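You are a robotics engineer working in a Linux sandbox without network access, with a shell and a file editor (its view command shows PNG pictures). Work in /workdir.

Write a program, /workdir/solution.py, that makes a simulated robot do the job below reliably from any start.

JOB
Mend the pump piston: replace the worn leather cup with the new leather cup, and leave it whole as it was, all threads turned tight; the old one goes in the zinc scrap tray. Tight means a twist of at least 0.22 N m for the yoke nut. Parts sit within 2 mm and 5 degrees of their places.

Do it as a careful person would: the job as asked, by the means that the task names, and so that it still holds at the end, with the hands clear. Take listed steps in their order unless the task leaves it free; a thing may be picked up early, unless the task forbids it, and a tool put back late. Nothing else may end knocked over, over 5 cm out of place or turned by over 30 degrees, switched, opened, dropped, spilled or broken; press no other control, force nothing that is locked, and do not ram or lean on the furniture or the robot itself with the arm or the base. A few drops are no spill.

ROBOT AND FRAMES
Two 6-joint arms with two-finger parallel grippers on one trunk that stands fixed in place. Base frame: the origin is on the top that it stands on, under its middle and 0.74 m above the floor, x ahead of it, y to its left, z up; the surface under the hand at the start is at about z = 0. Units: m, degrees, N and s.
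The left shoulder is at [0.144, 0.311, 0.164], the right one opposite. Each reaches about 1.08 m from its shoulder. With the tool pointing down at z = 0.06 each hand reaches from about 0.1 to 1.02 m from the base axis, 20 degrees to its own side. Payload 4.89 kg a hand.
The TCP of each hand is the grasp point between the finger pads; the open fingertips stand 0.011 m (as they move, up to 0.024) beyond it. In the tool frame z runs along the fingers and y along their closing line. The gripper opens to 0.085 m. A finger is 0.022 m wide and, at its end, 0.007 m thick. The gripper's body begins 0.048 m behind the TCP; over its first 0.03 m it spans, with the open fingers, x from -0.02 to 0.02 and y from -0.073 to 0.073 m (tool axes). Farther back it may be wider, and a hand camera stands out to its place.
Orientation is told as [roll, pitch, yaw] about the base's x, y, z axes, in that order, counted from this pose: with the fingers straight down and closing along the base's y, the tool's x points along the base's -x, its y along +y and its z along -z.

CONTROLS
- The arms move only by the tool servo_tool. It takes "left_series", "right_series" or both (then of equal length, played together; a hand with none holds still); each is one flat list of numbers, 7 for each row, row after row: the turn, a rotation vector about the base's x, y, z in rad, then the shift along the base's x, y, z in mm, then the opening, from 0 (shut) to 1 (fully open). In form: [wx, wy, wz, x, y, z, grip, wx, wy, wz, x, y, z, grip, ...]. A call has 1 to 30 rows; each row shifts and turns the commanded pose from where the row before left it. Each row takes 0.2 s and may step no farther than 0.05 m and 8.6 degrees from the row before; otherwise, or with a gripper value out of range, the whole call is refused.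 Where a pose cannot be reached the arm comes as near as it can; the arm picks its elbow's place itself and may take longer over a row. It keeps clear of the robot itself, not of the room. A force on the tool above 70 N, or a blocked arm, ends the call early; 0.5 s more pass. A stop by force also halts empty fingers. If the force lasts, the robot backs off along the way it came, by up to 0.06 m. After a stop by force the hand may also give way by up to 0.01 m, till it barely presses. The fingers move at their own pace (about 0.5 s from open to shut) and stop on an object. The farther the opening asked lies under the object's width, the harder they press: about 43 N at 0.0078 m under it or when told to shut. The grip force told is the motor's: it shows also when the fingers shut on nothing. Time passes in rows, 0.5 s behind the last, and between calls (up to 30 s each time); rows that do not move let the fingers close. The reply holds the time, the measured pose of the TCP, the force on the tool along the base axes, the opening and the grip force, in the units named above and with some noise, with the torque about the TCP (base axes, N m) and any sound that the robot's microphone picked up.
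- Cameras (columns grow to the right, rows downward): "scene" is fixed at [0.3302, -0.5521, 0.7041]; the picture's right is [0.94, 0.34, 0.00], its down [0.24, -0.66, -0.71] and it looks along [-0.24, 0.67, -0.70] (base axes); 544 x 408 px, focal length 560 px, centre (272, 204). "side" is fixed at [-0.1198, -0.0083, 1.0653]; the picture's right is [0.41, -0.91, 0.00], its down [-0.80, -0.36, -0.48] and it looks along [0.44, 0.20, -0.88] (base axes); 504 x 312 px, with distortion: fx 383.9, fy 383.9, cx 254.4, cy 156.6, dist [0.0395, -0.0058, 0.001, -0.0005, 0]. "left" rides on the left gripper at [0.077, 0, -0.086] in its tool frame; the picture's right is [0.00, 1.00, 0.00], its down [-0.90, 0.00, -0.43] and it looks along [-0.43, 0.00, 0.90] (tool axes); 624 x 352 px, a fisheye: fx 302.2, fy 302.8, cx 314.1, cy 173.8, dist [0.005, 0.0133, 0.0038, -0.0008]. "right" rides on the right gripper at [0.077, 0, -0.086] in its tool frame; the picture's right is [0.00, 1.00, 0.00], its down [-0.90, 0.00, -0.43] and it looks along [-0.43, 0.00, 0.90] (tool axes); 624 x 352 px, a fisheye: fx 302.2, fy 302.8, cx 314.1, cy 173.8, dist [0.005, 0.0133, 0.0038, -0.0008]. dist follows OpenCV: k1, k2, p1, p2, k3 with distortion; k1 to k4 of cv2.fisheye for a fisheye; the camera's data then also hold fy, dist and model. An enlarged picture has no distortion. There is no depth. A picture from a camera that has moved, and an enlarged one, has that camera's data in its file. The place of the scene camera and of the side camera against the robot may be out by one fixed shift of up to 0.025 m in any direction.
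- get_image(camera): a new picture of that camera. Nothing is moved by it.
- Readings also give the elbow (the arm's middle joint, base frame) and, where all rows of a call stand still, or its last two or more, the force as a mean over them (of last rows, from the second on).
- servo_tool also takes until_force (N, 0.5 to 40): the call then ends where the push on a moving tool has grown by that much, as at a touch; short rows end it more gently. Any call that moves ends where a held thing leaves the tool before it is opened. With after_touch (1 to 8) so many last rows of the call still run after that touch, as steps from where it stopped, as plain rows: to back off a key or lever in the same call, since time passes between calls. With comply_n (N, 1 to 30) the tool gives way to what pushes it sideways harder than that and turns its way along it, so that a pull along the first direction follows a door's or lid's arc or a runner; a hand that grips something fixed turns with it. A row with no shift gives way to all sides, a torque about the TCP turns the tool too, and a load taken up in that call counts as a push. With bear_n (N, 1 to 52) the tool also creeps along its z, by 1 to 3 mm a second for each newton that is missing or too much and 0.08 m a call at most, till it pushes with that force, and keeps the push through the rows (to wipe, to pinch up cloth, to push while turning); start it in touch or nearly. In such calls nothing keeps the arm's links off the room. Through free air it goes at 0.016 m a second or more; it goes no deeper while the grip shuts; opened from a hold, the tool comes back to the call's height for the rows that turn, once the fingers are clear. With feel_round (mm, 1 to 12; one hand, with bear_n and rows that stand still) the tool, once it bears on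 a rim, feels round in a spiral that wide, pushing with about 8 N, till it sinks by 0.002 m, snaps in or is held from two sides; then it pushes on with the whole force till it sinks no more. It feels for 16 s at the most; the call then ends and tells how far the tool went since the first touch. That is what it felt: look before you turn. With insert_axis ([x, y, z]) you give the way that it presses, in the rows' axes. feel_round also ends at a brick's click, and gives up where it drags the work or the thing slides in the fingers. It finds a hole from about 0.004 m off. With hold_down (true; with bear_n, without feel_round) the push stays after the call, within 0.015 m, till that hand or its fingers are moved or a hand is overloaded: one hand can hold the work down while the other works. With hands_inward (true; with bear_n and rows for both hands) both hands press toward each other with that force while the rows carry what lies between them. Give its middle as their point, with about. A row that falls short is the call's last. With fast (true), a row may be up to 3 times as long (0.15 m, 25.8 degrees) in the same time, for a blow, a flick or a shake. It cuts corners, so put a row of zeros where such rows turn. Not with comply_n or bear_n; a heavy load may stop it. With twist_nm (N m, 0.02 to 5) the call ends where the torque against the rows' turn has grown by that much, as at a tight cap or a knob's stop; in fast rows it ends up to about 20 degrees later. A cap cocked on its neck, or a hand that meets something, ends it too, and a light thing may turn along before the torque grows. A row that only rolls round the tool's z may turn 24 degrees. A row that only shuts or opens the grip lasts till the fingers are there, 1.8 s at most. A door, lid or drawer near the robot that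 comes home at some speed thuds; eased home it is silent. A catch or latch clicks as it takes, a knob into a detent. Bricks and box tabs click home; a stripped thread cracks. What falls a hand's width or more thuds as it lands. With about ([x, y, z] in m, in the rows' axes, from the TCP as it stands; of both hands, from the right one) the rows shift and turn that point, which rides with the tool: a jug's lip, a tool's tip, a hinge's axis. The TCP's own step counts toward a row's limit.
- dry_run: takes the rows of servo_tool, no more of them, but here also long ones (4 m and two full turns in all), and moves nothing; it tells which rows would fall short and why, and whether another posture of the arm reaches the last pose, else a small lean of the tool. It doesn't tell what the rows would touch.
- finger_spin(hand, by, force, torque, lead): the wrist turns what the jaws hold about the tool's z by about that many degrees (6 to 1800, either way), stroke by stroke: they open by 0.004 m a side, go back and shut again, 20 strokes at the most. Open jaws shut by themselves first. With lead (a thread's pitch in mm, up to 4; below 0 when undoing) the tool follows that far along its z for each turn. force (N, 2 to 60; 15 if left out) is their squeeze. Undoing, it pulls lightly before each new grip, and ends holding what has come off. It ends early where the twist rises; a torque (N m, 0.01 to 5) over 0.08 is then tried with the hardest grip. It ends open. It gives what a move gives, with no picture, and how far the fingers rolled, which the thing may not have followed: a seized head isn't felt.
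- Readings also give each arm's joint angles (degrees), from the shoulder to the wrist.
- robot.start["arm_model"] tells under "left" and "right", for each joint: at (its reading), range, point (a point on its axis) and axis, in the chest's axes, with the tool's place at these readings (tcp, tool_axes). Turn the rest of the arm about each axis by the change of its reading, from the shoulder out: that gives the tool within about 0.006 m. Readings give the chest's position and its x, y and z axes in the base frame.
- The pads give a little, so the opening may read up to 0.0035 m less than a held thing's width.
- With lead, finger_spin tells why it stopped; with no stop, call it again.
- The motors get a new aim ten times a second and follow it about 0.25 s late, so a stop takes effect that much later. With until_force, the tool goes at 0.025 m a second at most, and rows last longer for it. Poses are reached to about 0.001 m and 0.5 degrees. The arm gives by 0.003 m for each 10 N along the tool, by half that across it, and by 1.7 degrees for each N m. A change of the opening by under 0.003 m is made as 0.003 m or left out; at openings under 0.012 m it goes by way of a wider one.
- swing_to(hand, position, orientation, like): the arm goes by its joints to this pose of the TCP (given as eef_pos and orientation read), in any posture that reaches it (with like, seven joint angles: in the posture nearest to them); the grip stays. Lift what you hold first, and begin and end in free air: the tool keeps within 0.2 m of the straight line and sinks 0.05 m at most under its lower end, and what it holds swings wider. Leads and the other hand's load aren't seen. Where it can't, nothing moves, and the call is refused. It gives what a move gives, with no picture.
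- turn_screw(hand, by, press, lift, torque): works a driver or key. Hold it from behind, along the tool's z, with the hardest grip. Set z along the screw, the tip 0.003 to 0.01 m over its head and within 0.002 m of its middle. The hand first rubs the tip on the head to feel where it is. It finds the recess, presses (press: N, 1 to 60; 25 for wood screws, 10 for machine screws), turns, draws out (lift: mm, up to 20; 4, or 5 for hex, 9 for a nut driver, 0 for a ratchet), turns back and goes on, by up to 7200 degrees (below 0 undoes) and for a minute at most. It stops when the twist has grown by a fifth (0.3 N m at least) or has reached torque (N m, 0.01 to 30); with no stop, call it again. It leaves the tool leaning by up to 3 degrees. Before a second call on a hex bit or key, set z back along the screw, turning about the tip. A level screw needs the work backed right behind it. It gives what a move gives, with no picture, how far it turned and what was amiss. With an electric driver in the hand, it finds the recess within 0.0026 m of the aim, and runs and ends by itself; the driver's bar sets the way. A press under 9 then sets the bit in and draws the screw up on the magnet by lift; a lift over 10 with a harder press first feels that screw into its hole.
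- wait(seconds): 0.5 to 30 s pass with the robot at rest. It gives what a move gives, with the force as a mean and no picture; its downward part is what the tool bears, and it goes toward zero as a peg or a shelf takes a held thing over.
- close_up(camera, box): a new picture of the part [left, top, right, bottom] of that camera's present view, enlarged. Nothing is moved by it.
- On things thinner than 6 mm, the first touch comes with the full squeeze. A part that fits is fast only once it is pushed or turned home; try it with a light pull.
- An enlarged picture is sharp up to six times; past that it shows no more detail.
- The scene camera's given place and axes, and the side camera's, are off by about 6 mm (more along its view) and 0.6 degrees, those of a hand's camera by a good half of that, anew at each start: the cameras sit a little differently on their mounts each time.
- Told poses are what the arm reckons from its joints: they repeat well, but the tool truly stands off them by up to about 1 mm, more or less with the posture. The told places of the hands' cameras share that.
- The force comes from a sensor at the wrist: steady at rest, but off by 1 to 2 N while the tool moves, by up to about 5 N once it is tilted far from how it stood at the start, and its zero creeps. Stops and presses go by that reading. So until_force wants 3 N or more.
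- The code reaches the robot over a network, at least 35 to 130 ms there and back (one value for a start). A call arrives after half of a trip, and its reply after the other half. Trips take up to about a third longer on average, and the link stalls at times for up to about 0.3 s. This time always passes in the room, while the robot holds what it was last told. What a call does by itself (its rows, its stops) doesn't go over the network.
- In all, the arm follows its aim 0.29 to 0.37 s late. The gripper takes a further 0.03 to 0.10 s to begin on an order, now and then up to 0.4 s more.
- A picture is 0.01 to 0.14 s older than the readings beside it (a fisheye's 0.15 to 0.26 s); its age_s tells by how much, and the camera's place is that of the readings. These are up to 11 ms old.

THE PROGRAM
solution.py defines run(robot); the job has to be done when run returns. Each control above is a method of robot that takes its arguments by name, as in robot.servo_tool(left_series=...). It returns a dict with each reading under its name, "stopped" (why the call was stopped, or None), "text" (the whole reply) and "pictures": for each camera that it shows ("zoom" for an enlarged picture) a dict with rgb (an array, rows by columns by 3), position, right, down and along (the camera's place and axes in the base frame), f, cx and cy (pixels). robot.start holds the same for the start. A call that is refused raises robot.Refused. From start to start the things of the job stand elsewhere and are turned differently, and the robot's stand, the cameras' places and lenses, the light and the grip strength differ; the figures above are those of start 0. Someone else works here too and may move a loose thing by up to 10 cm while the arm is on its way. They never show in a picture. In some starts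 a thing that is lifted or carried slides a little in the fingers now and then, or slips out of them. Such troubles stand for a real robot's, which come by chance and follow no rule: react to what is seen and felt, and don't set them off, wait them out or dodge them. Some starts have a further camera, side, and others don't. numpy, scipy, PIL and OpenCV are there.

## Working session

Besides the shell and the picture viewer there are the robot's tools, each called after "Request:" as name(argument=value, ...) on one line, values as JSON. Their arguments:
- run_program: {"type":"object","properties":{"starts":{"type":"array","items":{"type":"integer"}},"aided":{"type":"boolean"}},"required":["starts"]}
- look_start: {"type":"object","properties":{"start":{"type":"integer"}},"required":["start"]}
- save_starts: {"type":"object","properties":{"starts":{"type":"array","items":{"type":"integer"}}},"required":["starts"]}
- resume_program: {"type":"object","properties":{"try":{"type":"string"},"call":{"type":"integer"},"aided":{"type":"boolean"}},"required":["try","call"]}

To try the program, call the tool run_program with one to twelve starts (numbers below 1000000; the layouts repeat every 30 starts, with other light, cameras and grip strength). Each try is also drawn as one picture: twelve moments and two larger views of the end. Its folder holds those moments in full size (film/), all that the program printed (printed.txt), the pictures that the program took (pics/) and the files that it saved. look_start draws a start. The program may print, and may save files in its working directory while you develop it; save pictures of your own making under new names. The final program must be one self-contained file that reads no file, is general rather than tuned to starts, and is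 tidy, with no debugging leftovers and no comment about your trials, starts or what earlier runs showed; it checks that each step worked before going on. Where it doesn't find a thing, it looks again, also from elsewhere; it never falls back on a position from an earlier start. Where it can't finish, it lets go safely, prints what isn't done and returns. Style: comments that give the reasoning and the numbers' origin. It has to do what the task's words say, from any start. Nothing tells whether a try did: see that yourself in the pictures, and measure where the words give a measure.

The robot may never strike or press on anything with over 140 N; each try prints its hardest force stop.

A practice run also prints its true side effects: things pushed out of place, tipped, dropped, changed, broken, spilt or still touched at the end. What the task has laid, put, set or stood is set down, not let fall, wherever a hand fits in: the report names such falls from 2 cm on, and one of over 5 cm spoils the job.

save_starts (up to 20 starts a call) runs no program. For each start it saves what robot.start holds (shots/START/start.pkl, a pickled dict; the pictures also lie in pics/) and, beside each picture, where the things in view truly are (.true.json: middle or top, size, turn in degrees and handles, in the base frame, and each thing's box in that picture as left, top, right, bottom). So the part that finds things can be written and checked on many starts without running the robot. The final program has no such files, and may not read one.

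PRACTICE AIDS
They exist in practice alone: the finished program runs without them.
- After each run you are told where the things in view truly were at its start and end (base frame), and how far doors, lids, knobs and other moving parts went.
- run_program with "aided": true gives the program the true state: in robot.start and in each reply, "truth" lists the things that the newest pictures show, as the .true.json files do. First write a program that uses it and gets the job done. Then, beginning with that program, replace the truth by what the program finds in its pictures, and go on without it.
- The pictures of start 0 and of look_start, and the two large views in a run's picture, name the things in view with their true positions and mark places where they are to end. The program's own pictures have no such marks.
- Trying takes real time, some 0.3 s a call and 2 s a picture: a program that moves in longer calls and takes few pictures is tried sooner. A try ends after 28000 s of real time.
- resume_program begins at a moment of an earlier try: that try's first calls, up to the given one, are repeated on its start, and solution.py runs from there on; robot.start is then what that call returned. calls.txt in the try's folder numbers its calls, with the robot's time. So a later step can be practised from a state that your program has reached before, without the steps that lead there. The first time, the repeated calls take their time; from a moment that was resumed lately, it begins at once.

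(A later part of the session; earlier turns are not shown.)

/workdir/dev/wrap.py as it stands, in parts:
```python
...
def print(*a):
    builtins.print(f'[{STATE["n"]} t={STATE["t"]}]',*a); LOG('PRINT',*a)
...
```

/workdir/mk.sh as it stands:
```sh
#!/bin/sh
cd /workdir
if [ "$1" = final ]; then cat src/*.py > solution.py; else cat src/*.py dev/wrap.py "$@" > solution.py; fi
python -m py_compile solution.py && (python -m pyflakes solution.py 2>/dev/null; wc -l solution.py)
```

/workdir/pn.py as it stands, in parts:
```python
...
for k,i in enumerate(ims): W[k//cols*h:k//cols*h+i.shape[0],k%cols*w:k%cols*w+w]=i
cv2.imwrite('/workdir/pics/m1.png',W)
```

```bash
cd /workdir && sed -i 's/j.hands_for=lambda \*a:\[h\]; j.scout=h/Job.hands_for=lambda s,*a:[h]; j.scout=h/' dev/x3.py && ./mk.sh dev/x3.py && cat dev/wrap.py && cat /tmp/m.py
```

```text
1695 solution.py


# ======================= dev wrapper (logging only) =======================
import builtins, traceback, time as _time, pickle as _pk
def LOG(*a):
    with open('log.txt','a') as f: builtins.print(*a,file=f)
def print(*a):
    builtins.print(f'[{STATE["n"]} t={STATE["t"]}]',*a); LOG('PRINT',*a)
STATE={'n':0,'p':0,'t':0,'truth':{}}
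def _fm(m): return f"{(m.p*1000).round(1).tolist()} {Rotation.from_matrix(m.axes).as_euler('xyz',degrees=True).round(1).tolist()}"
class Spy:
    def __init__(s,r): s.r=r; s.start=r.start; s.Refused=r.Refused
    def __getattr__(s,name):
        f=getattr(s.r,name)
        def call(**k):
            STATE['n']+=1
            STATE['made']=STATE.get('made',0)+(name!='dry_run')
            if STATE['made']>1300: raise SystemExit('WATCHDOG')
            try: l=f(**k)
            except s.r.Refused as e: LOG(STATE['n'],name,'REFUSED',e); raise
            side=k.get('hand') or k.get('camera') or ('left' if 'left_series' in k else 'right')
            STATE['t']=l.get('time',STATE['t'])
            if name=='dry_run': LOG(STATE['n'],'dry',side,l['text'].replace('\n',' | ')[:150])
            elif name in('get_image','close_up'):
                LOG(STATE['n'],f"P{STATE['p']}",name,side,k.get('box','')); STATE['p']+=1
                for t in l.get('truth') or []:
                    v=(t.get('centre',t.get('top')),t.get('yaw'),t.get('tilt'))
                    if STATE['truth'].get(t['name'])!=v and t['name'] in('yoke nut','spreader ring','new leather cup','worn leather cup','scrap'):
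                        STATE['truth'][t['name']]=v; LOG('      TRUE',t['name'],*v,t.get('foot_top_z',''))
            else:
                ser=np.reshape(k.get(side+'_series',[0]*7),(-1,7)); o={a:b for a,b in k.items() if 'series' not in a and a!='hand'}
                ex=[x[:140] for x in l['text'].split('\n') if not x.startswith(('left_','right_','chest','time','head','right joints','left joints'))]
                LOG(STATE['n'],name[:5],side[0],f"t={l['time']}",len(ser),ser[:,3:6].sum(0).round(1).tolist(),f"g{ser[-1,6]*85:.0f}",o or '','->',(np.array(l[side+'_eef_pos'])*1000).round(1).tolist(),l[side+'_orientation'],'F',l[side+'_force'],'T',l[side+'_wrist_torque'][2],round(l[side+'_opening']*1000,1),l[side+'_finger_force'],*ex)
            return l
        return call
def _trace(obj,name,show):
    f=getattr(obj,name) if obj else globals()[name]
    def g(*a,**k):
        if show is None: LOG('##',name,*[getattr(x,'name','') for x in a[1:]])
        r=f(*a,**k)
        if show: LOG('   ',name,show(a,r))
        return r
    if obj: setattr(obj,name,g)
    else: globals()[name]=g
_trace(None,'best_fit',lambda a,r:f"{r.support:.2f} {_fm(r.pose)} tilt {r.pose.tilt:.0f} n{len(a[2])}")
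_trace(Workplace,'calibrate',lambda a,r:f"axis {_fm(a[0].piston)} mount {_fm(a[0].hand.mount)}")
_trace(None,'has_colour',lambda a,r:f"{a[1].name} {r} {np.round(tint(np.median(a[0].rgb[a[0].covered(a[1].shape,a[2])],axis=0),np.median(a[0].rgb[~a[0].covered(a[1].shape,a[2])],axis=0)),2)}")
_trace(Workplace,'look_in_hand',lambda a,r:(r,_fm(a[0].grasp)))
_trace(Workplace,'choose',lambda a,r:None if r is None else (len(a[1]),(r*[1000,1000,1000,1,1,1]).round().tolist(),round(float(a[0].hand.crowding(frame(r),0.06,a[2])),2),a[3]))
for _c in (Workplace,Job):
    for _n in ('find','map_bench','calibrate','pick_up','set_down','put_aside','unscrew','lift_off','scrap_worn_cup','line_up','put_on','start_nut','screw_on','back_off','on_piston','fetch','track_down','check_tray','look_for_fallen'):
        if _n in _c.__dict__: _trace(_c,_n,None)
_run=run
def run(robot):
    t=_time.process_time()
    try: _run(Spy(robot))
    except Exception: LOG(traceback.format_exc()); raise
    finally: builtins.print('cpu',round(_time.process_time()-t),'robot',STATE['t'])
_persist=Job.persist
def _p2(self,step,*a):
    d={k:v for k,v in self.__dict__.items() if k not in('robot','hand','idle','scout')}; d['scout']=self.scout and self.scout.side
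    enc=lambda v:('O',cv2.imencode('.jpg',v.rgb.astype(np.uint8),[1,93])[1].tobytes(),v.bench) if hasattr(v,'bench') else ('T',v.name) if isinstance(v,Thing) else ('P',v.p,v.axes) if isinstance(v,Pose) else ('L',[enc(x) for x in v]) if isinstance(v,list) else ('D',[(enc(k),enc(x)) for k,x in v.items()]) if isinstance(v,dict) else ('V',v)
    d['hands']=[{k:v for k,v in h.__dict__.items() if k not in('robot','reply','lens')} for h in (self.hand,self.idle)]
    d={k:v for k,v in d.items() if not isinstance(v,View)}
    import zlib; open(f"state_{STATE['n']}.bin",'wb').write(zlib.compress(_pk.dumps((STATE.setdefault('step',0),STATE['n'],enc(d)))))
    STATE['step']+=1; LOG('#### STEP',step.__name__,'after call',STATE['n'])
    return _persist(self,step,*a)
Job.persist=_p2
_pt=Job.pull_tight
def _pt2(self):
    out=[]; tw=self.twist
    def t():
        v=tw(); out.append(f'{self.hand.measured[5]:.1f}:{v*100:.0f}'); return v
    self.twist=t
    try: return _pt(self)
    finally: del self.twist; print('tight',' '.join(out))
Job.pull_tight=_pt2
import cv2,glob,numpy as np,sys
from scipy import ndimage
def edge(img,axis):
    g=np.abs(ndimage.gaussian_filter1d(ndimage.gaussian_filter1d(img,1.5,1-axis),1.5,axis,1))
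    if axis==1: g=g.T
    k=np.clip(g.argmax(0),3,len(g)-4); idx=k[None]+np.arange(-3,4)[:,None]; w=np.take_along_axis(g,idx,0)**2
    return ((idx*w).sum(0)/w.sum(0)).mean()
for run in sys.argv[1:]:
    ref=None; out=[]
    for f in sorted(glob.glob(f'/workdir/runs/{run}/side_*.png')):
        im=cv2.imread(f).astype(np.float32); b=im[...,0]; gr=im.mean(2)
        v=np.array([edge(b[235:300,235:400],0), edge(gr[215:240,185:215],1), edge(gr[215:240,420:445],1), edge(gr[160:210,112:140],1), edge(gr[160:210,495:525],1),edge(im[140:170,165:190,2],0),edge(gr[5:20,150:190],1)])/6.7
        if ref is None: ref=v
        d=(v-ref)*1000
        out.append(f"{f.split('_')[-1][:-4]:4s} nutz{d[0]/0.88:5.0f} ringx{d[1]:5.0f}{d[2]:5.0f} cupx{d[3]:4.0f}{d[4]:4.0f} rimz{d[5]:4.0f} body{d[6]:4.0f}")
    print(run); n=(len(out)+1)//2
    for a,b in zip(out[:n],out[n:]+['']): print(a,' | ',b)
```

```bash
cd /workdir && cat src/a_head.py src/e_hand.py
```

```text
"""Replace the worn leather cup of a pump piston that stands in a vice.

From the bottom up the piston is: brass body with boss and stud, leather cup (mouth up),
spreader ring (flange down), yoke nut. The program unscrews the nut, sets nut and ring on the
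bench, lays the worn cup in the tray, fits the new cup, and puts ring and nut back.

Everything is found with the hand cameras, by fitting the edges of 3-D models to the pictures.
Lengths are in metres and angles in degrees unless a comment says otherwise.
"""
from collections import deque, namedtuple
from itertools import islice, product

import cv2
import numpy as np
from scipy import ndimage
from scipy.spatial import cKDTree
from scipy.spatial.transform import Rotation

MM = 0.001
UP = np.array([0.0, 0.0, 1.0])


class GiveUp(Exception):
    """A step could not be done, even after trying again."""


class Setback(Exception):
    """A step went wrong in a way that is worth another try."""


class OutOfReach(Setback):
    """A thing can't be seen or reached. That seldom changes, so it is worth fewer tries."""


def turn(roll=0.0, pitch=0.0, yaw=0.0):
    return Rotation.from_euler("xyz", [roll, pitch, yaw], degrees=True).as_matrix()


def unit(v):
    return v / np.maximum(np.linalg.norm(v, axis=-1, keepdims=True), 1e-12)


def wrap(angle, period=360.0):
    return (angle + period / 2) % period - period / 2


def apart(a, b):
    """Distance between two points as seen from above."""
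    return float(np.hypot(a[0] - b[0], a[1] - b[1]))


class Pose(namedtuple("Pose", "p axes")):
    """A frame: its origin and its three axes as columns. a @ b is b given in the frame a."""

    def __matmul__(self, other):
        return Pose(self.p + self.axes @ other.p, self.axes @ other.axes)

    def inverse(self):
        return Pose(-self.axes.T @ self.p, self.axes.T)

    def apply(self, points):
        return points @ self.axes.T + self.p

    def nudged(self, step):
        """Shifted by step[:3] and turned about its origin by the rotation vector step[3:] (rad)."""
        return Pose(self.p + step[:3], Rotation.from_rotvec(step[3:]).as_matrix() @ self.axes)

    @property
    def tilt(self):
        return float(np.degrees(np.arccos(np.clip(self.axes[2, 2], -1, 1))))

    @property
    def yaw(self):
        return float(np.degrees(np.arctan2(-self.axes[0, 1], self.axes[1, 1])))


ORIGIN = Pose(np.zeros(3), np.eye(3))


def upright(xy, z=0.0, yaw=0.0):
    return Pose(np.array([xy[0], xy[1], z], float), turn(yaw=yaw))


# ---------------------------------------------------------------------------------------------
# The hands
# ---------------------------------------------------------------------------------------------

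WIDE_OPEN = 0.085
WRIST_OFFSET = 0.127  # the tool stands this far inward of the arm's plane (from arm_model)
WRIST_RANGE = 160     # of the last joint's 175 degrees either way
HIGH = 0.38           # a TCP height like those at the start, over everything on the bench
TRAVEL = 0.165        # a TCP height at which fingers and load pass over the piston
TIP = 0.021           # how far the half-open fingertips stand beyond the TCP
PARKED = 130          # the idle arm's heading: its bulky shoulder then points away from the bench


def place(xy, z, yaw=0.0, pitch=0.0):
    """A place of the tool: x, y, z, roll, pitch, yaw. Yaw counts on past 180, as the wrist does."""
    return np.array([xy[0], xy[1], z, 0.0, pitch, yaw])


def changed(where, dz=0.0, dyaw=0.0, z=None):
    return where + [0, 0, dz if z is None else z - where[2], 0, 0, dyaw]


def alike(a, b, angle):
    """Whether two places lie over much the same spot and differ by less than this angle."""
    return apart(a, b) < 0.05 and np.abs(a - b)[3:].max() < angle


def frame(where):
    """The hand's frame at a place: at the TCP, y along the closing line, z toward the wrist."""
    return Pose(where[:3], turn(*where[3:]))


def rows_between(start, end, opening, step, angle):
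    """Rows of servo_tool from one place to another, none longer than step and angle."""
    change = end - start
    count = int(np.ceil(max(np.linalg.norm(change[:3]) / step, np.abs(change[3:]).sum() / angle, 1)))
    turns = Rotation.from_euler("xyz", np.linspace(start, end, count + 1)[:, 3:], degrees=True)
    return [[*spin, *(change[:3] / count / MM), min(opening / WIDE_OPEN, 1.0)]
            for spin in (turns[1:] * turns[:-1].inv()).as_rotvec()]


def flat(rows):
    return [float(value) for row in rows for value in row]


class Hand:
    """One arm with its gripper and camera."""

    def __init__(self, robot, side):
        self.robot, self.side, self.reply = robot, side, robot.start
        self.inward = 1 if side == "right" else -1
        self.foot = np.add(robot.start["arm_model"][side]["point"][0], robot.start["chest position"])
        self.aim = self.measured
        self.opening = self.read("opening")
        self.lens = View(robot.start["pictures"][side], ORIGIN)
        self.lens_in_hand = self.pose.inverse() @ self.lens.told
        self.mount = ORIGIN
        self.axis = None  # the piston's axis as this arm reckons it; known once it is calibrated

    def read(self, name):
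        return np.array(self.reply[f"{self.side}_{name}"], float)

    @property
    def measured(self):
        joints, (roll, pitch, yaw) = self.read("joint angles"), self.read("orientation")
        wound = self.inward * (joints[0] - joints[6])
        return np.r_[self.read("eef_pos"), roll, pitch, wound + wrap(yaw - wound)]

    @property
    def pose(self):
        return frame(self.measured)

    @property
    def holding(self):
        """Whether the fingers press on something: they are never asked to shut fully."""
        return self.read("finger_force") > 1

    def heading(self, xy):
        """The direction of the arm's plane with the tool over xy: the middle of its yaw range."""
        bearing = np.arctan2(xy[1] - self.foot[1], xy[0] - self.foot[0])
        aside = np.arcsin(min(WRIST_OFFSET / max(apart(xy, self.foot), MM), 1))
        return np.degrees(bearing - self.inward * aside)

    def place_of(self, pose, near=None):
        """The place that gives the hand this frame, with the yaw nearest to near or mid-range."""
        roll, pitch, yaw = Rotation.from_matrix(pose.axes).as_euler("xyz", degrees=True)
        near = self.heading(pose.p) if near is None else near
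        return np.r_[pose.p, roll, pitch, near + wrap(yaw - near)]

    def way_round(self, heading):
        """Up, and round the arm's foot to a heading toward the other arm's side. The arm is drawn
        up nearly straight, so that it needs no room over the bench or beside it."""
        return [changed(self.aim, z=max(HIGH, self.aim[2]))] + [
            place(self.foot + turn(yaw=yaw) @ [0.2, self.inward * WRIST_OFFSET, 0], 0.68, yaw)
            for yaw in np.linspace(self.heading(self.aim), self.inward * heading, 7)]

    def way_to(self, end, start=None):
        """Up, across and down to a place. A hand that leans far is carried across upright."""
        start = self.aim if start is None else start
        if apart(start, end) < 0.02 and np.abs(start - end)[3:].max() < 20:
            return [end]
        # Beyond the job's own things, which lie close round the piston, tall things may stand.
        far = self.axis is not None and max(apart(start, self.axis), apart(end, self.axis)) > 0.3
        height = max(end[2], HIGH if far else TRAVEL)
        over = (changed(start, z=max(start[2], height)),
                changed(end, z=max(min(start[2], HIGH), height)))
        level = [place(p, p[2], p[5]) for p in over if frame(p).tilt > 22]
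        return [over[0], *level, over[1], end]

    def crowding(self, pose, opening, room):
        """How tight the room is for the hand at this pose: 0 if it has 25 mm to spare all round,
        some 1 where it nearly touches a thing, and infinite where it must not go."""
        half = opening / 2 / MM
        # Balls (x, y, z, radius in mm) round fingertips, knuckles, gripper, camera and wrist.
        balls = np.array(
            [(x, side * (half + 4), z, 4) for x in (-7, 7) for side in (-1, 1) for z in (-13, -3)]
            + [(0, side * (half + 13), z, 14) for side in (-1, 1) for z in (14, 34)]
            + [(0, y, 68, 22) for y in (-52, -26, 0, 26, 52)]
            + [(-77, 0, 86, 25), (0, 0, 120, 42), (0, 0, 175, 45), (0, 0, 242, 62)]) * MM
        centres = pose.apply(balls[:, :3])
        # By arm_model the next joint lies 0.1 m from the wrist, square to the tool and along the
        # arm's plane, and the forearm ends beside that.
        normal = turn(yaw=self.heading(centres[-1]))[:, 1]
        joint = centres[-1] + 0.1 * unit(np.cross(pose.axes[:, 2], normal))
        centres = np.vstack([centres, joint, joint - self.inward * WRIST_OFFSET * normal])
        radii = np.r_[balls[:, 3], 0.062, 0.062]
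        spare, bulky = room.at(centres) - radii, radii > 0.024
        if (centres[:, 2] - radii)[bulky].min() < 0.01 or (pose.tilt > 15 and spare[bulky].min() < 0):
            return np.inf
        # Other things may stick out over their outline, like a spout: keep the wide parts away.
        overhang = np.maximum(1 - room.beside(centres[12:18]) / 0.12, 0) ** 2 @ [1, 0, 0, 0, 1, 2]
        return ((np.maximum(1 - spare / 0.025, 0) ** 2).sum() + overhang) / 4 + max(-spare.min(), 0) / MM

    def reaches(self, end):
        """Whether the arm could go to this place without meeting the robot itself."""
        way = [self.aim] + self.way_to(end)
        for step in (0.03, 0.05, 0.08, 0.15):  # as finely as the 30 rows of a call allow
            rows = [row for a, b in zip(way, way[1:])
                    for row in rows_between(a, b, self.opening, step, 500 * step)]
            if len(rows) <= 30:
                break
        try:
            reply = self.robot.dry_run(**{f"{self.side}_series": flat(rows)})
        except self.robot.Refused:
            return False
        return "fall short" not in reply["text"]

    def still(self, count=1):
        return rows_between(self.aim, self.aim, self.opening, 1, 1) * count

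    def send(self, rows, **feel):
        self.reply = self.robot.servo_tool(**{f"{self.side}_series": flat(rows)}, **feel)

    def play(self, rows, end, **feel):
        """Run rows that lead to the place end. Returns why they were stopped, or None."""
        for first in range(0, len(rows), 30):
            self.send(rows[first:first + 30], **feel)
            stop = self.reply["stopped"] or ("out of reach" in self.reply["text"] and "fell short")
            if stop:
                break
        error = self.measured - end
        if stop or "bear_n" in feel or "comply_n" in feel:
            self.aim = self.measured
        elif np.linalg.norm(error[:3]) > 8 * MM or np.abs(error[3:]).max() > 5:
            self.aim, stop = self.measured, "the arm fell short"
        else:
            # Rows count from the commanded pose, about which the readings scatter by 0.5 mm.
            # They tell nothing of it while a force bends the arm aside.
            self.aim = end + 0.25 * error * (np.abs(self.read("force")).max() < 2.5)
        return stop

    def move(self, *way, step=0.035, angle=8.0, pause=0, **feel):
        """Straight moves from place to place, with pause still rows behind them."""
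        rows = [row for a, b in zip((self.aim, *way), way)
                for row in rows_between(a, b, self.opening, step, angle)]
        return self.play(rows + self.still(pause), way[-1], **feel)

    def fingers(self, opening):
        self.opening = opening
        self.send(self.still())

    def picture(self, point=None, radius=None):
        """The whole view, or an enlarged picture of a ball round a point."""
        if point is None:
            picture = self.robot.get_image(camera=self.side)["pictures"][self.side]
        else:
            self.lens.told, self.lens.mount = self.pose @ self.lens_in_hand, self.mount
            half = np.clip(radius * self.lens.scale(point), 40, self.lens.size.min() / 2)
            middle = np.clip(self.lens.project(point), half, self.lens.size - half)
            box = [int(round(value)) for value in (*(middle - half), *(middle + half))]
            picture = self.robot.close_up(camera=self.side, box=box)["pictures"]["zoom"]
        view = View(picture, self.mount)
        # The camera's told place strays from the told TCP by 1 mm; moves go by the TCP's.
        view.told = self.pose @ self.lens_in_hand
        return view
```

Request:
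run_program(starts=[5,35,65,95], aided=true)

```text
start 5: the program ran to its end; ended at 1110 s after 640 calls; force stops 0; side effects: none; picture: runs/051_start5/film.png
truly, at the start (base frame, m): new leather cup middle [0.174, 0.101, 0.009], turned -115.0 degrees; spreader ring middle [0.3, 0.1, 0.076], turned -90.0 degrees; yoke nut middle [0.3, 0.1, 0.11], turned -90.0 degrees; worn leather cup middle [0.3, 0.1, 0.067], turned -90.0 degrees; scrap top [0.3, -0.15, 0.004], turned -90.0 degrees; oil can middle [0.52, -0.26, 0.093], turned -75.0 degrees; tool box lid middle [0.619, 0.55, 0.167], turned to -0.0 degrees (shut 0.0, open 105.0); leaflet middle [0.55, 0.119, 0.133], turned -90.0 degrees; zinc scrap tray middle [0.3, -0.15, 0.011], turned -90.0 degrees; tool box middle [0.62, 0.55, 0.062], turned -92.0 degrees; wood varnish tin middle [0.46, -0.47, 0.059], turned -90.0 degrees; wooden mallet middle [0.69, -0.35, 0.03], turned -86.0 degrees
truly, at the end (base frame, m): new leather cup middle [0.174, 0.101, 0.009], turned -115.0 degrees; spreader ring middle [0.3, 0.1, 0.076], turned -89.0 degrees; yoke nut middle [0.3, 0.1, 0.11], turned -97.0 degrees; worn leather cup middle [0.3, 0.1, 0.066], turned -90.0 degrees; scrap top [0.3, -0.15, 0.004], turned -90.0 degrees; leaflet middle [0.55, 0.119, 0.133], turned -90.0 degrees; zinc scrap tray middle [0.3, -0.15, 0.011], turned -90.0 degrees
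truly, parts that move: tool box lid turns from 0 (shut) to 105 (open) degrees: -0 at the start, -0 to -0 on the way, -0 at the end
[59 t=153.3] fell short [ 1.82e-01 -5.40e-02  2.56e-01  2.00e-01 -6.19e+01  5.21e+01]
[190 t=353.3] engaged -79.6
[261 t=481.1] noring [25] 20 22 23 27 30 32 30 30 53 95 [6] 8.0
[348 t=626.1] engaged -79.3
[423 t=754.0] noring2 [26] 20 22 25 27 30 31 32 31 45 88 [8] 8.9
[537 t=933.1] engaged -80.3
[591 t=1042.5] stop 6.2
[640 t=1108.7] ring [30] 1 3 -3 3 3 -2 3 4 2 0 13 -6 13 1 11 19 -4 31 65 87 [-9] -6.9
cpu 93 robot 1108.7

start 35: the program ran to its end; ended at 1138 s after 659 calls; force stops 0; side effects: none; picture: runs/051_start35/film.png
truly, at the start (base frame, m): new leather cup middle [0.174, 0.101, 0.009], turned -115.0 degrees; spreader ring middle [0.3, 0.1, 0.076], turned -90.0 degrees; yoke nut middle [0.3, 0.1, 0.11], turned -90.0 degrees; worn leather cup middle [0.3, 0.1, 0.067], turned -90.0 degrees; scrap top [0.3, -0.15, 0.004], turned -90.0 degrees; oil can middle [0.52, -0.26, 0.093], turned -75.0 degrees; tool box lid middle [0.619, 0.55, 0.167], turned to -0.0 degrees (shut 0.0, open 105.0); leaflet middle [0.55, 0.119, 0.133], turned -90.0 degrees; zinc scrap tray middle [0.3, -0.15, 0.011], turned -90.0 degrees; pipe wrench middle [0.43, 0.57, 0.015], turned -84.0 degrees; wood varnish tin middle [0.46, -0.47, 0.059], turned -90.0 degrees; tool box middle [0.62, 0.55, 0.062], turned -92.0 degrees; wooden mallet middle [0.69, -0.35, 0.03], turned -86.0 degrees
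truly, at the end (base frame, m): new leather cup middle [0.174, 0.101, 0.009], turned -115.0 degrees; spreader ring middle [0.3, 0.1, 0.076], turned -120.0 degrees; yoke nut middle [0.3, 0.1, 0.11], turned -94.0 degrees; worn leather cup middle [0.3, 0.1, 0.066], turned -90.0 degrees; scrap top [0.3, -0.15, 0.004], turned -90.0 degrees; leaflet middle [0.55, 0.119, 0.133], turned -90.0 degrees; zinc scrap tray middle [0.3, -0.15, 0.011], turned -90.0 degrees
truly, parts that move: tool box lid turns from 0 (shut) to 105 (open) degrees: -0 at the start, -0 to -0 on the way, -0 at the end
[58 t=152.3] fell short [ 1.83e-01 -5.20e-02  2.56e-01  2.00e-01 -6.22e+01  5.22e+01]
[189 t=348.6] engaged -79.9
[259 t=473.8] noring [24] 21 22 25 27 29 30 30 30 73 [7] 8.1
[346 t=615.9] engaged -80.8
[416 t=744.3] noring2 [22] 22 24 26 29 30 30 31 53 91 [6] 6.9
[496 t=867.7] Setback: the spreader ring does not lie as it was last seen.
[558 t=962.9] engaged -79.8
[612 t=1072.7] stop 1.2
[659 t=1137.5] ring [30] -2 3 -5 3 3 -4 5 7 9 10 13 14 25 27 18 22 53 73 [-5] -4.0
cpu 110 robot 1137.5

start 65: the program ran to its end; ended at 1191 s after 652 calls; force stops 0; side effects: none; picture: runs/051_start65/film.png
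truly, at the start (base frame, m): new leather cup middle [0.174, 0.101, 0.009], turned -115.0 degrees; spreader ring middle [0.3, 0.1, 0.076], turned -90.0 degrees; yoke nut middle [0.3, 0.1, 0.11], turned -90.0 degrees; worn leather cup middle [0.3, 0.1, 0.067], turned -90.0 degrees; scrap top [0.3, -0.15, 0.004], turned -90.0 degrees; tool box lid middle [0.619, 0.55, 0.167], turned to -0.0 degrees (shut 0.0, open 105.0); leaflet middle [0.55, 0.119, 0.133], turned -90.0 degrees; tool box middle [0.62, 0.55, 0.062], turned -92.0 degrees; pipe wrench middle [0.43, 0.57, 0.015], turned -84.0 degrees; oil can middle [0.52, -0.26, 0.093], turned -75.0 degrees; zinc scrap tray middle [0.3, -0.15, 0.011], turned -90.0 degrees
truly, at the end (base frame, m): new leather cup middle [0.174, 0.101, 0.009], turned -115.0 degrees; spreader ring middle [0.3, 0.099, 0.076], turned -150.0 degrees; yoke nut middle [0.3, 0.1, 0.11], turned 86.0 degrees; worn leather cup middle [0.3, 0.1, 0.066], turned -90.0 degrees; scrap top [0.3, -0.15, 0.004], turned -90.0 degrees; leaflet middle [0.55, 0.119, 0.133], turned -90.0 degrees; zinc scrap tray middle [0.3, -0.15, 0.011], turned -90.0 degrees
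truly, parts that move: tool box lid turns from 0 (shut) to 105 (open) degrees: -0 at the start, -0 to -0 on the way, -0 at the end
[59 t=158.7] fell short [ 1.82e-01 -5.30e-02  2.56e-01  3.00e-01 -6.17e+01  5.19e+01]
[144 t=300.4] Setback: the yoke nut has left the fingers.
[191 t=377.7] engaged -80.1
[261 t=507.4] noring [23] 22 25 27 29 30 30 30 57 89 [6] 8.3
[348 t=656.3] engaged -80.3
[418 t=787.5] noring2 [24] 21 23 26 28 29 30 30 46 83 [7] 8.9
[500 t=922.6] Setback: the spreader ring does not lie as it was last seen.
[551 t=1012.3] engaged -80.1
[605 t=1121.6] stop -7.1
[652 t=1190.0] ring [30] -3 3 -4 2 3 0 -2 -5 -2 0 13 14 -1 4 10 31 46 69 [-5] -3.5
cpu 105 robot 1190.0

start 95: the program ran to its end; ended at 1048 s after 637 calls; force stops 0; side effects: none; picture: runs/051_start95/film.png
truly, at the start (base frame, m): new leather cup middle [0.174, 0.101, 0.009], turned -115.0 degrees; spreader ring middle [0.3, 0.1, 0.076], turned -90.0 degrees; yoke nut middle [0.3, 0.1, 0.11], turned -90.0 degrees; worn leather cup middle [0.3, 0.1, 0.067], turned -90.0 degrees; scrap top [0.3, -0.15, 0.004], turned -90.0 degrees; leaflet middle [0.55, 0.119, 0.133], turned -90.0 degrees; tool box lid middle [0.619, 0.55, 0.167], turned to -0.0 degrees (shut 0.0, open 105.0); oil can middle [0.52, -0.26, 0.093], turned -75.0 degrees; zinc scrap tray middle [0.3, -0.15, 0.011], turned -90.0 degrees
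truly, at the end (base frame, m): new leather cup middle [0.174, 0.101, 0.009], turned -115.0 degrees; spreader ring middle [0.3, 0.1, 0.076], turned -121.0 degrees; yoke nut middle [0.3, 0.1, 0.11], turned -92.0 degrees; worn leather cup middle [0.3, 0.1, 0.066], turned -90.0 degrees; scrap top [0.3, -0.15, 0.004], turned -90.0 degrees; leaflet middle [0.55, 0.119, 0.133], turned -90.0 degrees; zinc scrap tray middle [0.3, -0.15, 0.011], turned -90.0 degrees
truly, parts that move: tool box lid turns from 0 (shut) to 105 (open) degrees: -0 at the start, -0 to -0 on the way, -0 at the end
[59 t=150.8] fell short [ 1.82e-01 -5.30e-02  2.56e-01  0.00e+00 -6.18e+01  5.22e+01]
[190 t=343.0] engaged -79.6
[264 t=458.1] noring [25] 19 22 24 26 29 30 29 29 76 [8] 9.2
[351 t=596.7] engaged -73.0
[423 t=712.5] noring2 [27] 23 26 30 29 30 27 77 [14] 15.1
[533 t=885.1] engaged -77.9
[591 t=984.4] stop -3.0
[637 t=1046.8] ring [30] 3 -4 2 2 -2 -4 4 7 -7 9 16 22 3 -4 33 47 65 [-2] -1.2
cpu 95 robot 1046.8
```

```bash
cd /workdir && ls runs/051_start5/side_* && python - <<'E'
import cv2,glob,numpy as np
fs=sorted(glob.glob('runs/051_start5/side_*.png'))
ims=[cv2.imread(f) for f in fs]
print([i.shape for i in ims])
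ims=[cv2.putText(cv2.resize(i,(400,400)),f.split('side_')[1][:-4],(5,20),0,0.6,(0,0,255),2) for i,f in zip(ims,fs)]
while len(ims)%5: ims.append(np.zeros_like(ims[0]))
cv2.imwrite('pics/m1.png',np.vstack([np.hstack(ims[i:i+5]) for i in range(0,len(ims),5)]))
E
```

```text
runs/051_start5/side_024_init_0.1.png
runs/051_start5/side_027_init_29.9.png
runs/051_start5/side_030_init_60.1.png
runs/051_start5/side_041_eng_-79.6.png
runs/051_start5/side_045_noring_8.0.png
runs/051_start5/side_048_noring_29.8.png
runs/051_start5/side_051_noring_60.1.png
runs/051_start5/side_055_eng_-79.3.png
runs/051_start5/side_059_noring2_8.9.png
runs/051_start5/side_071_eng_-80.3.png
runs/051_start5/side_074_ring_6.2.png
runs/051_start5/side_077_ring_60.6.png
runs/051_start5/side_080_ring_29.9.png
runs/051_start5/side_083_ring_-6.9.png
[(624, 624, 3), (624, 624, 3), (624, 624, 3), (624, 624, 3), (624, 624, 3), (624, 624, 3), (624, 624, 3), (624, 624, 3), (624, 624, 3), (624, 624, 3), (624, 624, 3), (624, 624, 3), (624, 624, 3), (624, 624, 3)]
```

View /workdir/pics/m1.png

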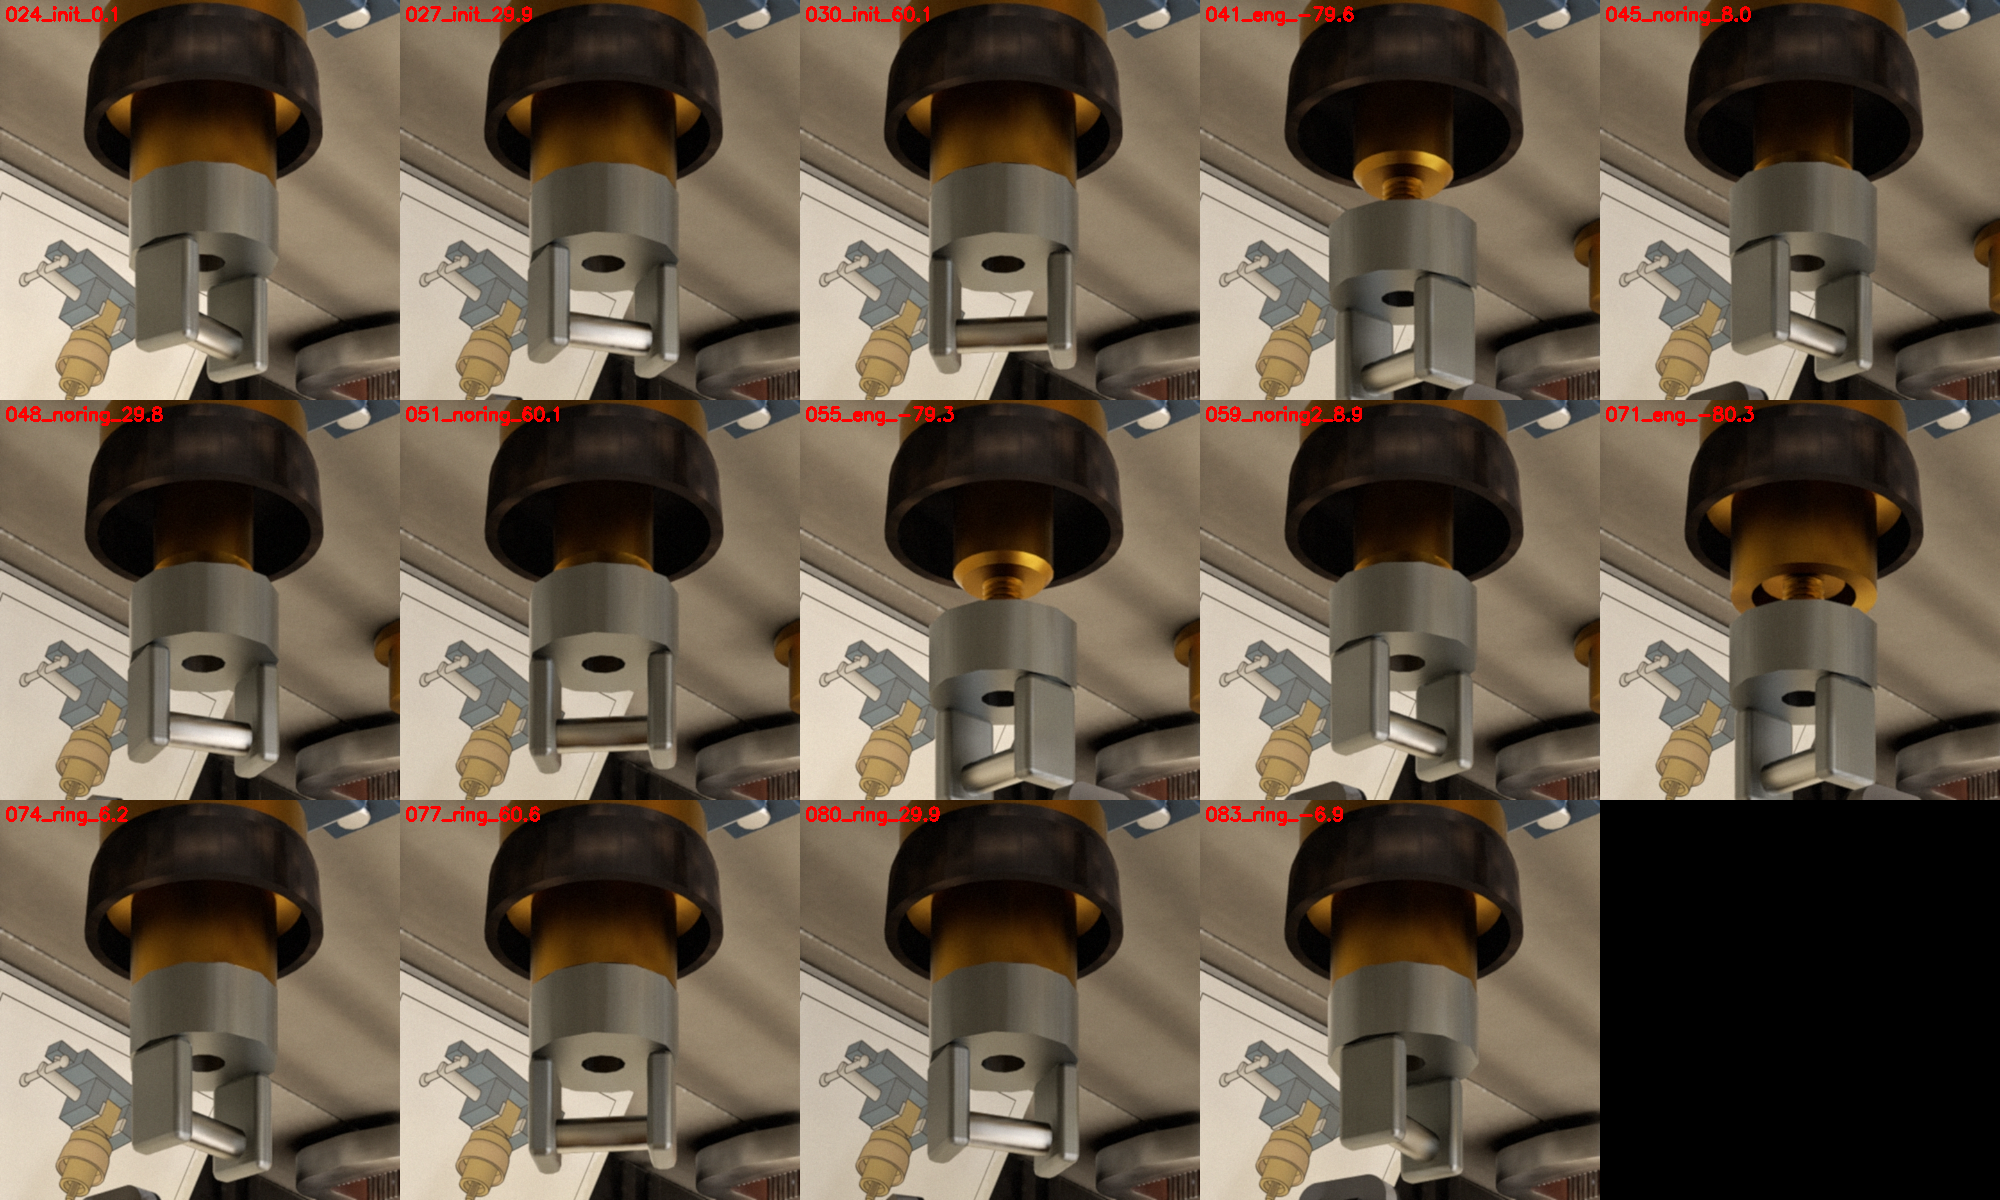

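```bash
cd /workdir && cat > /tmp/m2.py <<'E'
import cv2,glob,numpy as np,sys
from scipy import ndimage
def shift(a,b,box):
    x0,y0,x1,y1=box
    A=cv2.GaussianBlur(a,(0,0),1.5); B=cv2.GaussianBlur(b,(0,0),1.5)
    W=np.array([[1,0,x0],[0,1,y0]],np.float32)
    try: cc,W=cv2.findTransformECC(A[y0:y1,x0:x1],B,W,cv2.MOTION_TRANSLATION,(3,100,1e-6),None,1)
    except Exception: return np.array([np.nan]*2),0
    return W[:,2]-[x0,y0],cc
for run in sys.argv[1:]:
    fs=sorted(glob.glob(f'/workdir/runs/{run}/side_*.png'))
    ims=[cv2.imread(f).astype(np.float32).mean(2) for f in fs]
    ref=ims[2]
    # the hole
    sub=ndimage.uniform_filter(ref[370:460,270:360],(15,45)); y,x=np.unravel_index(sub.argmin(),sub.shape); y+=370; x+=270
    print(run,x,y)
    for f,im in zip(fs,ims):
        if 'eng' in f: continue
        h,cc=shift(ref,im,(x+2,y-24,x+42,y+18)); bg,c2=shift(ref,im,(10,370,170,600)); cup,c3=shift(ref,im,(120,150,160,270))
        print(f"{f.split('side_')[1][:-4]:20s} hole dy {h[1]/6.7/0.88*1000:6.0f} um dx {h[0]/6.7*1000:5.0f} cc {cc:.3f}  bg {bg[1]/6.7/0.88*1000:5.0f}  cup {cup[1]/6.7/0.88*1000:5.0f}")
E
python /tmp/m2.py 051_start5 051_start35 051_start65 051_start95
```

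```text
051_start5 317 410
024_init_0.1         hole dy   -302 um dx    45 cc 0.880  bg   -58  cup  -118
027_init_29.9        hole dy   -117 um dx    17 cc 0.994  bg    15  cup    29
030_init_60.1        hole dy      0 um dx     0 cc 1.000  bg     0  cup     0
045_noring_8.0       hole dy   -264 um dx    -7 cc 0.905  bg     6  cup   -14
048_noring_29.8      hole dy   -151 um dx    15 cc 0.994  bg    18  cup    -5
051_noring_60.1      hole dy    -26 um dx    24 cc 1.000  bg    10  cup   -19
059_noring2_8.9      hole dy   -279 um dx    20 cc 0.913  bg    -3  cup   -28
074_ring_6.2         hole dy   -248 um dx    64 cc 0.902  bg     7  cup   -41
077_ring_60.6        hole dy    -24 um dx    -2 cc 1.000  bg    13  cup   -22
080_ring_29.9        hole dy   -166 um dx   -26 cc 0.994  bg     0  cup   -27
083_ring_-6.9        hole dy    -82 um dx   601 cc 0.835  bg    23  cup   -29
051_start35 314 412
024_init_0.3         hole dy   -282 um dx   102 cc 0.906  bg   -31  cup   -40
027_init_30.1        hole dy   -118 um dx    70 cc 0.997  bg     9  cup    15
030_init_60.0        hole dy      0 um dx     0 cc 1.000  bg     0  cup     0
045_noring_8.1       hole dy   -257 um dx   147 cc 0.942  bg     6  cup   -36
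048_noring_29.7      hole dy   -192 um dx    77 cc 0.997  bg   -16  cup   -71
051_noring_59.3      hole dy    -30 um dx     8 cc 1.000  bg    16  cup   -27
059_noring2_6.9      hole dy   -274 um dx   114 cc 0.936  bg   -10  cup   -57
087_ring_1.2         hole dy   -264 um dx   102 cc 0.916  bg    -1  cup   -40
090_ring_60.0        hole dy    -59 um dx    40 cc 1.000  bg   -13  cup   -29
093_ring_30.1        hole dy   -197 um dx    37 cc 0.997  bg   -26  cup   -46
096_ring_-4.0        hole dy   -191 um dx   650 cc 0.863  bg    -1  cup   -42
051_start65 330 416
024_init_0.2         hole dy   -160 um dx    22 cc 0.900  bg    47  cup   125
027_init_30.0        hole dy    -91 um dx   -76 cc 0.991  bg    22  cup    12
030_init_59.9        hole dy      0 um dx     0 cc 1.000  bg     0  cup     0
045_noring_8.3       hole dy   -248 um dx   -57 cc 0.910  bg     8  cup    82
048_noring_29.2      hole dy   -151 um dx   -71 cc 0.992  bg    13  cup    75
051_noring_60.4      hole dy    -19 um dx    14 cc 1.000  bg    18  cup    98
059_noring2_8.9      hole dy   -227 um dx   -79 cc 0.914  bg    31  cup   105
079_ring_-7.1        hole dy   -215 um dx    65 cc 0.896  bg   -14  cup    -8
082_ring_60.2        hole dy     -5 um dx    19 cc 1.000  bg    17  cup    71
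085_ring_30.2        hole dy   -139 um dx   -23 cc 0.992  bg    13  cup    53
088_ring_-3.5        hole dy   -187 um dx    41 cc 0.927  bg    22  cup    41
051_start95 310 410
024_init_0.3         hole dy   -310 um dx    81 cc 0.929  bg   -35  cup   -34
027_init_29.5        hole dy   -103 um dx    38 cc 0.996  bg    26  cup    23
030_init_60.2        hole dy      0 um dx     0 cc 1.000  bg     0  cup     0
045_noring_9.2       hole dy   -245 um dx   123 cc 0.950  bg    30  cup    31
048_noring_29.8      hole dy   -169 um dx    44 cc 0.997  bg    14  cup     4
051_noring_60.4      hole dy    -58 um dx    -4 cc 1.000  bg    -2  cup    -6
059_noring2_15.1     hole dy   -270 um dx    64 cc 0.973  bg    19  cup     6
074_ring_-3.0        hole dy   -194 um dx   421 cc 0.919  bg     4  cup    23
077_ring_60.5        hole dy    -36 um dx   -21 cc 1.000  bg    10  cup    62
080_ring_29.7        hole dy   -152 um dx    47 cc 0.997  bg    22  cup    64
083_ring_-1.2        hole dy   -231 um dx   213 cc 0.931  bg     9  cup    37
```

```bash
cd /workdir && ls -d runs/04[4-9]* && for r in runs/04[4-9]*; do n=$(ls $r/side_* 2>/dev/null | wc -l); echo $r $n; done | awk '$2>0'; python /tmp/m.py $(for r in runs/04[4-9]*; do n=$(ls $r/side_* 2>/dev/null | wc -l); [ $n -gt 0 ] && basename $r; done) | cut -c1-170 | head -60
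```

```text
runs/044_start37
runs/045_start13
runs/045_start37
runs/045_start47
runs/045_start5
runs/046_start13
runs/046_start37
runs/046_start47
runs/046_start5
runs/047_start13
runs/047_start2
runs/047_start37
runs/047_start47
runs/047_start5
runs/047_start9
runs/048_start2
runs/048_start37
runs/048_start5
runs/048_start9
runs/049_start13
runs/049_start35
runs/049_start39
runs/049_start43
runs/049_start5
runs/049_start9
runs/049_start35 42
runs/049_start5 42
049_start35
init nutz    0 ringx    0    0 cupx   0   0 rimz   0 body   0  |  4b   nutz -384 ringx -190 -101 cupx-136  11 rimz 163 body-216
0a   nutz -327 ringx -165  -12 cupx-119  30 rimz 260 body-207  |  4c   nutz -367 ringx -173 -111 cupx-134  13 rimz 197 body-216
0b   nutz -339 ringx -165  -92 cupx-129  21 rimz 183 body-218  |  4d   nutz -365 ringx -169 -112 cupx-135  12 rimz 232 body-216
0v   nutz -404 ringx -369 -220 cupx-146   6 rimz -45 body-235  |  5a   nutz -319 ringx -206 -109 cupx-134   7 rimz  46 body-208
0c   nutz -329 ringx -158  -73 cupx-131  14 rimz 270 body-215  |  5b   nutz -379 ringx -187 -104 cupx-137   9 rimz 140 body-212
0d   nutz -343 ringx -154  -88 cupx-137   8 rimz 235 body-225  |  5c   nutz -374 ringx -185 -119 cupx-136   9 rimz 195 body-217
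1a   nutz -325 ringx -158  -91 cupx-134   9 rimz 121 body-219  |  5d   nutz -349 ringx -242 -115 cupx-136   8 rimz 213 body-217
1b   nutz -382 ringx -161  -74 cupx-134  14 rimz 179 body-224  |  6a   nutz -325 ringx -174 -100 cupx-132  12 rimz 141 body-209
1c   nutz -341 ringx -155  -79 cupx-130  14 rimz 259 body-217  |  6b   nutz -362 ringx -181 -115 cupx-133  11 rimz 202 body-212
1d   nutz -354 ringx -154  -84 cupx-130  19 rimz 165 body-219  |  6u   nutz -367 ringx -398 -133 cupx-153  -4 rimz 168 body-230
2a   nutz -329 ringx -164  -86 cupx-129  16 rimz 138 body-211  |  6v   nutz -367 ringx -181 -135 cupx-136  10 rimz 162 body-208
2b   nutz -366 ringx -162  -77 cupx-129  17 rimz 186 body-213  |  6c   nutz -350 ringx -403 -109 cupx-161 -10 rimz 197 body-232
2c   nutz -354 ringx -161  -93 cupx-139   7 rimz 200 body-225  |  6d   nutz -344 ringx -158 -111 cupx-130  17 rimz 215 body-202
2d   nutz -337 ringx -162  -80 cupx-135   8 rimz 175 body-220  |  7a   nutz -350 ringx -401 -143 cupx-157  -7 rimz  73 body-226
3a   nutz -345 ringx -170  -79 cupx-131  16 rimz  78 body-216  |  7b   nutz -385 ringx -185 -105 cupx-141   8 rimz 167 body-218
3b   nutz -353 ringx -165 -106 cupx-138   6 rimz 167 body-219  |  7c   nutz -351 ringx -191 -104 cupx-143   5 rimz 242 body-211
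3u   nutz -243 ringx -322  -79 cupx-132  11 rimz 292 body-222  |  7d   nutz -370 ringx -385 -136 cupx-166 -15 rimz 187 body-240
3v   nutz -396 ringx -277  -80 cupx-137  14 rimz -33 body-220  |  8a   nutz -339 ringx -157 -114 cupx-138   9 rimz 108 body-201
3c   nutz -357 ringx -215 -106 cupx-143   4 rimz 238 body-220  |  8b   nutz -380 ringx -200 -116 cupx-145   4 rimz 140 body-215
3d   nutz -348 ringx -321 -127 cupx-150  -4 rimz 215 body-221  |  8c   nutz -359 ringx -359 -141 cupx-158  -9 rimz 213 body-227
4a   nutz -331 ringx -152  -78 cupx-119  26 rimz  90 body-187  |  8d   nutz -339 ringx -319 -113 cupx-150  -4 rimz 212 body-220
049_start5
init nutz    0 ringx    0    0 cupx   0   0 rimz   0 body   0  |  4b   nutz  -16 ringx  168   86 cupx 143 164 rimz  -1 body-1045
0a   nutz   35 ringx  113  106 cupx 153 160 rimz 124 body-1067  |  4c   nutz  -64 ringx   87  123 cupx 132 155 rimz -39 body-721
0b   nutz   34 ringx   73   92 cupx 124 141 rimz  29 body-700  |  4d   nutz  -36 ringx  115   45 cupx 143 155 rimz  96 body-724
0v   nutz    4 ringx   94  118 cupx 133 148 rimz  17 body-350  |  5a   nutz   -3 ringx   84   45 cupx 139 145 rimz 108 body-1040
0c   nutz   13 ringx   74   73 cupx 129 146 rimz 112 body-944  |  5b   nutz  -40 ringx  128   68 cupx 133 147 rimz -19 body-686
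0d   nutz    3 ringx   89   31 cupx 119 146 rimz  97 body-713  |  5c   nutz  -54 ringx  106   79 cupx 135 155 rimz -10 body-1024
1a   nutz   -6 ringx  219   94 cupx 157 177 rimz 115 body-1058  |  5d   nutz  -15 ringx   90   57 cupx 140 149 rimz 106 body-1053
1b   nutz  -23 ringx  116   90 cupx 133 157 rimz -13 body-1055  |  6a   nutz  -34 ringx  107   63 cupx 156 167 rimz 117 body-1056
1c   nutz  -29 ringx  120    9 cupx 138 151 rimz  88 body-1049  |  6b   nutz  -45 ringx  100   91 cupx 134 159 rimz -11 body-1058
1d   nutz    7 ringx  110   75 cupx 151 160 rimz 118 body-710  |  6u   nutz  -51 ringx  125  100 cupx 137 157 rimz  16 body-381
2a   nutz  -12 ringx  126   95 cupx 159 171 rimz 113 body-1054  |  6v   nutz   -6 ringx   94   85 cupx 146 156 rimz 118 body-1081
2b   nutz  -22 ringx  147   97 cupx 134 155 rimz -12 body-1060  |  6c   nutz  -41 ringx   97   58 cupx 140 150 rimz  32 body-349
2c   nutz    7 ringx  119   67 cupx 139 155 rimz  96 body-697  |  6d   nutz  -22 ringx  115   36 cupx 127 145 rimz  91 body-697
2d   nutz   -3 ringx  109   24 cupx 148 163 rimz 102 body-1062  |  7a   nutz  -13 ringx  102   57 cupx 138 153 rimz 117 body-1033
3a   nutz   -5 ringx  147  134 cupx 161 176 rimz 113 body-1034  |  7b   nutz  -50 ringx  107  103 cupx 139 159 rimz -15 body-336
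3b   nutz   -7 ringx  117  116 cupx 138 157 rimz  18 body-707  |  7c   nutz  -48 ringx  112   64 cupx 137 151 rimz  34 body-1046
3u   nutz  107 ringx  138   53 cupx 140 146 rimz 137 body-1036  |  7d   nutz  -34 ringx  127   61 cupx 149 163 rimz 109 body-1029
3v   nutz  -13 ringx  110   68 cupx 128 150 rimz   1 body-1016  |  8a   nutz  -39 ringx  109   86 cupx 163 180 rimz 111 body-696
3c   nutz    2 ringx   79  -13 cupx 133 152 rimz  68 body-1051  |  8b   nutz  -56 ringx  141   77 cupx 145 160 rimz  -9 body-1025
3d   nutz    6 ringx  132   45 cupx 147 155 rimz 119 body-1044  |  8c   nutz  -40 ringx  129   77 cupx 137 154 rimz  33 body-1031
4a   nutz   20 ringx  138   37 cupx 137 156 rimz 130 body-1054  |  8d   nutz  -10 ringx  123   56 cupx 138 156 rimz 105 body-1023
```

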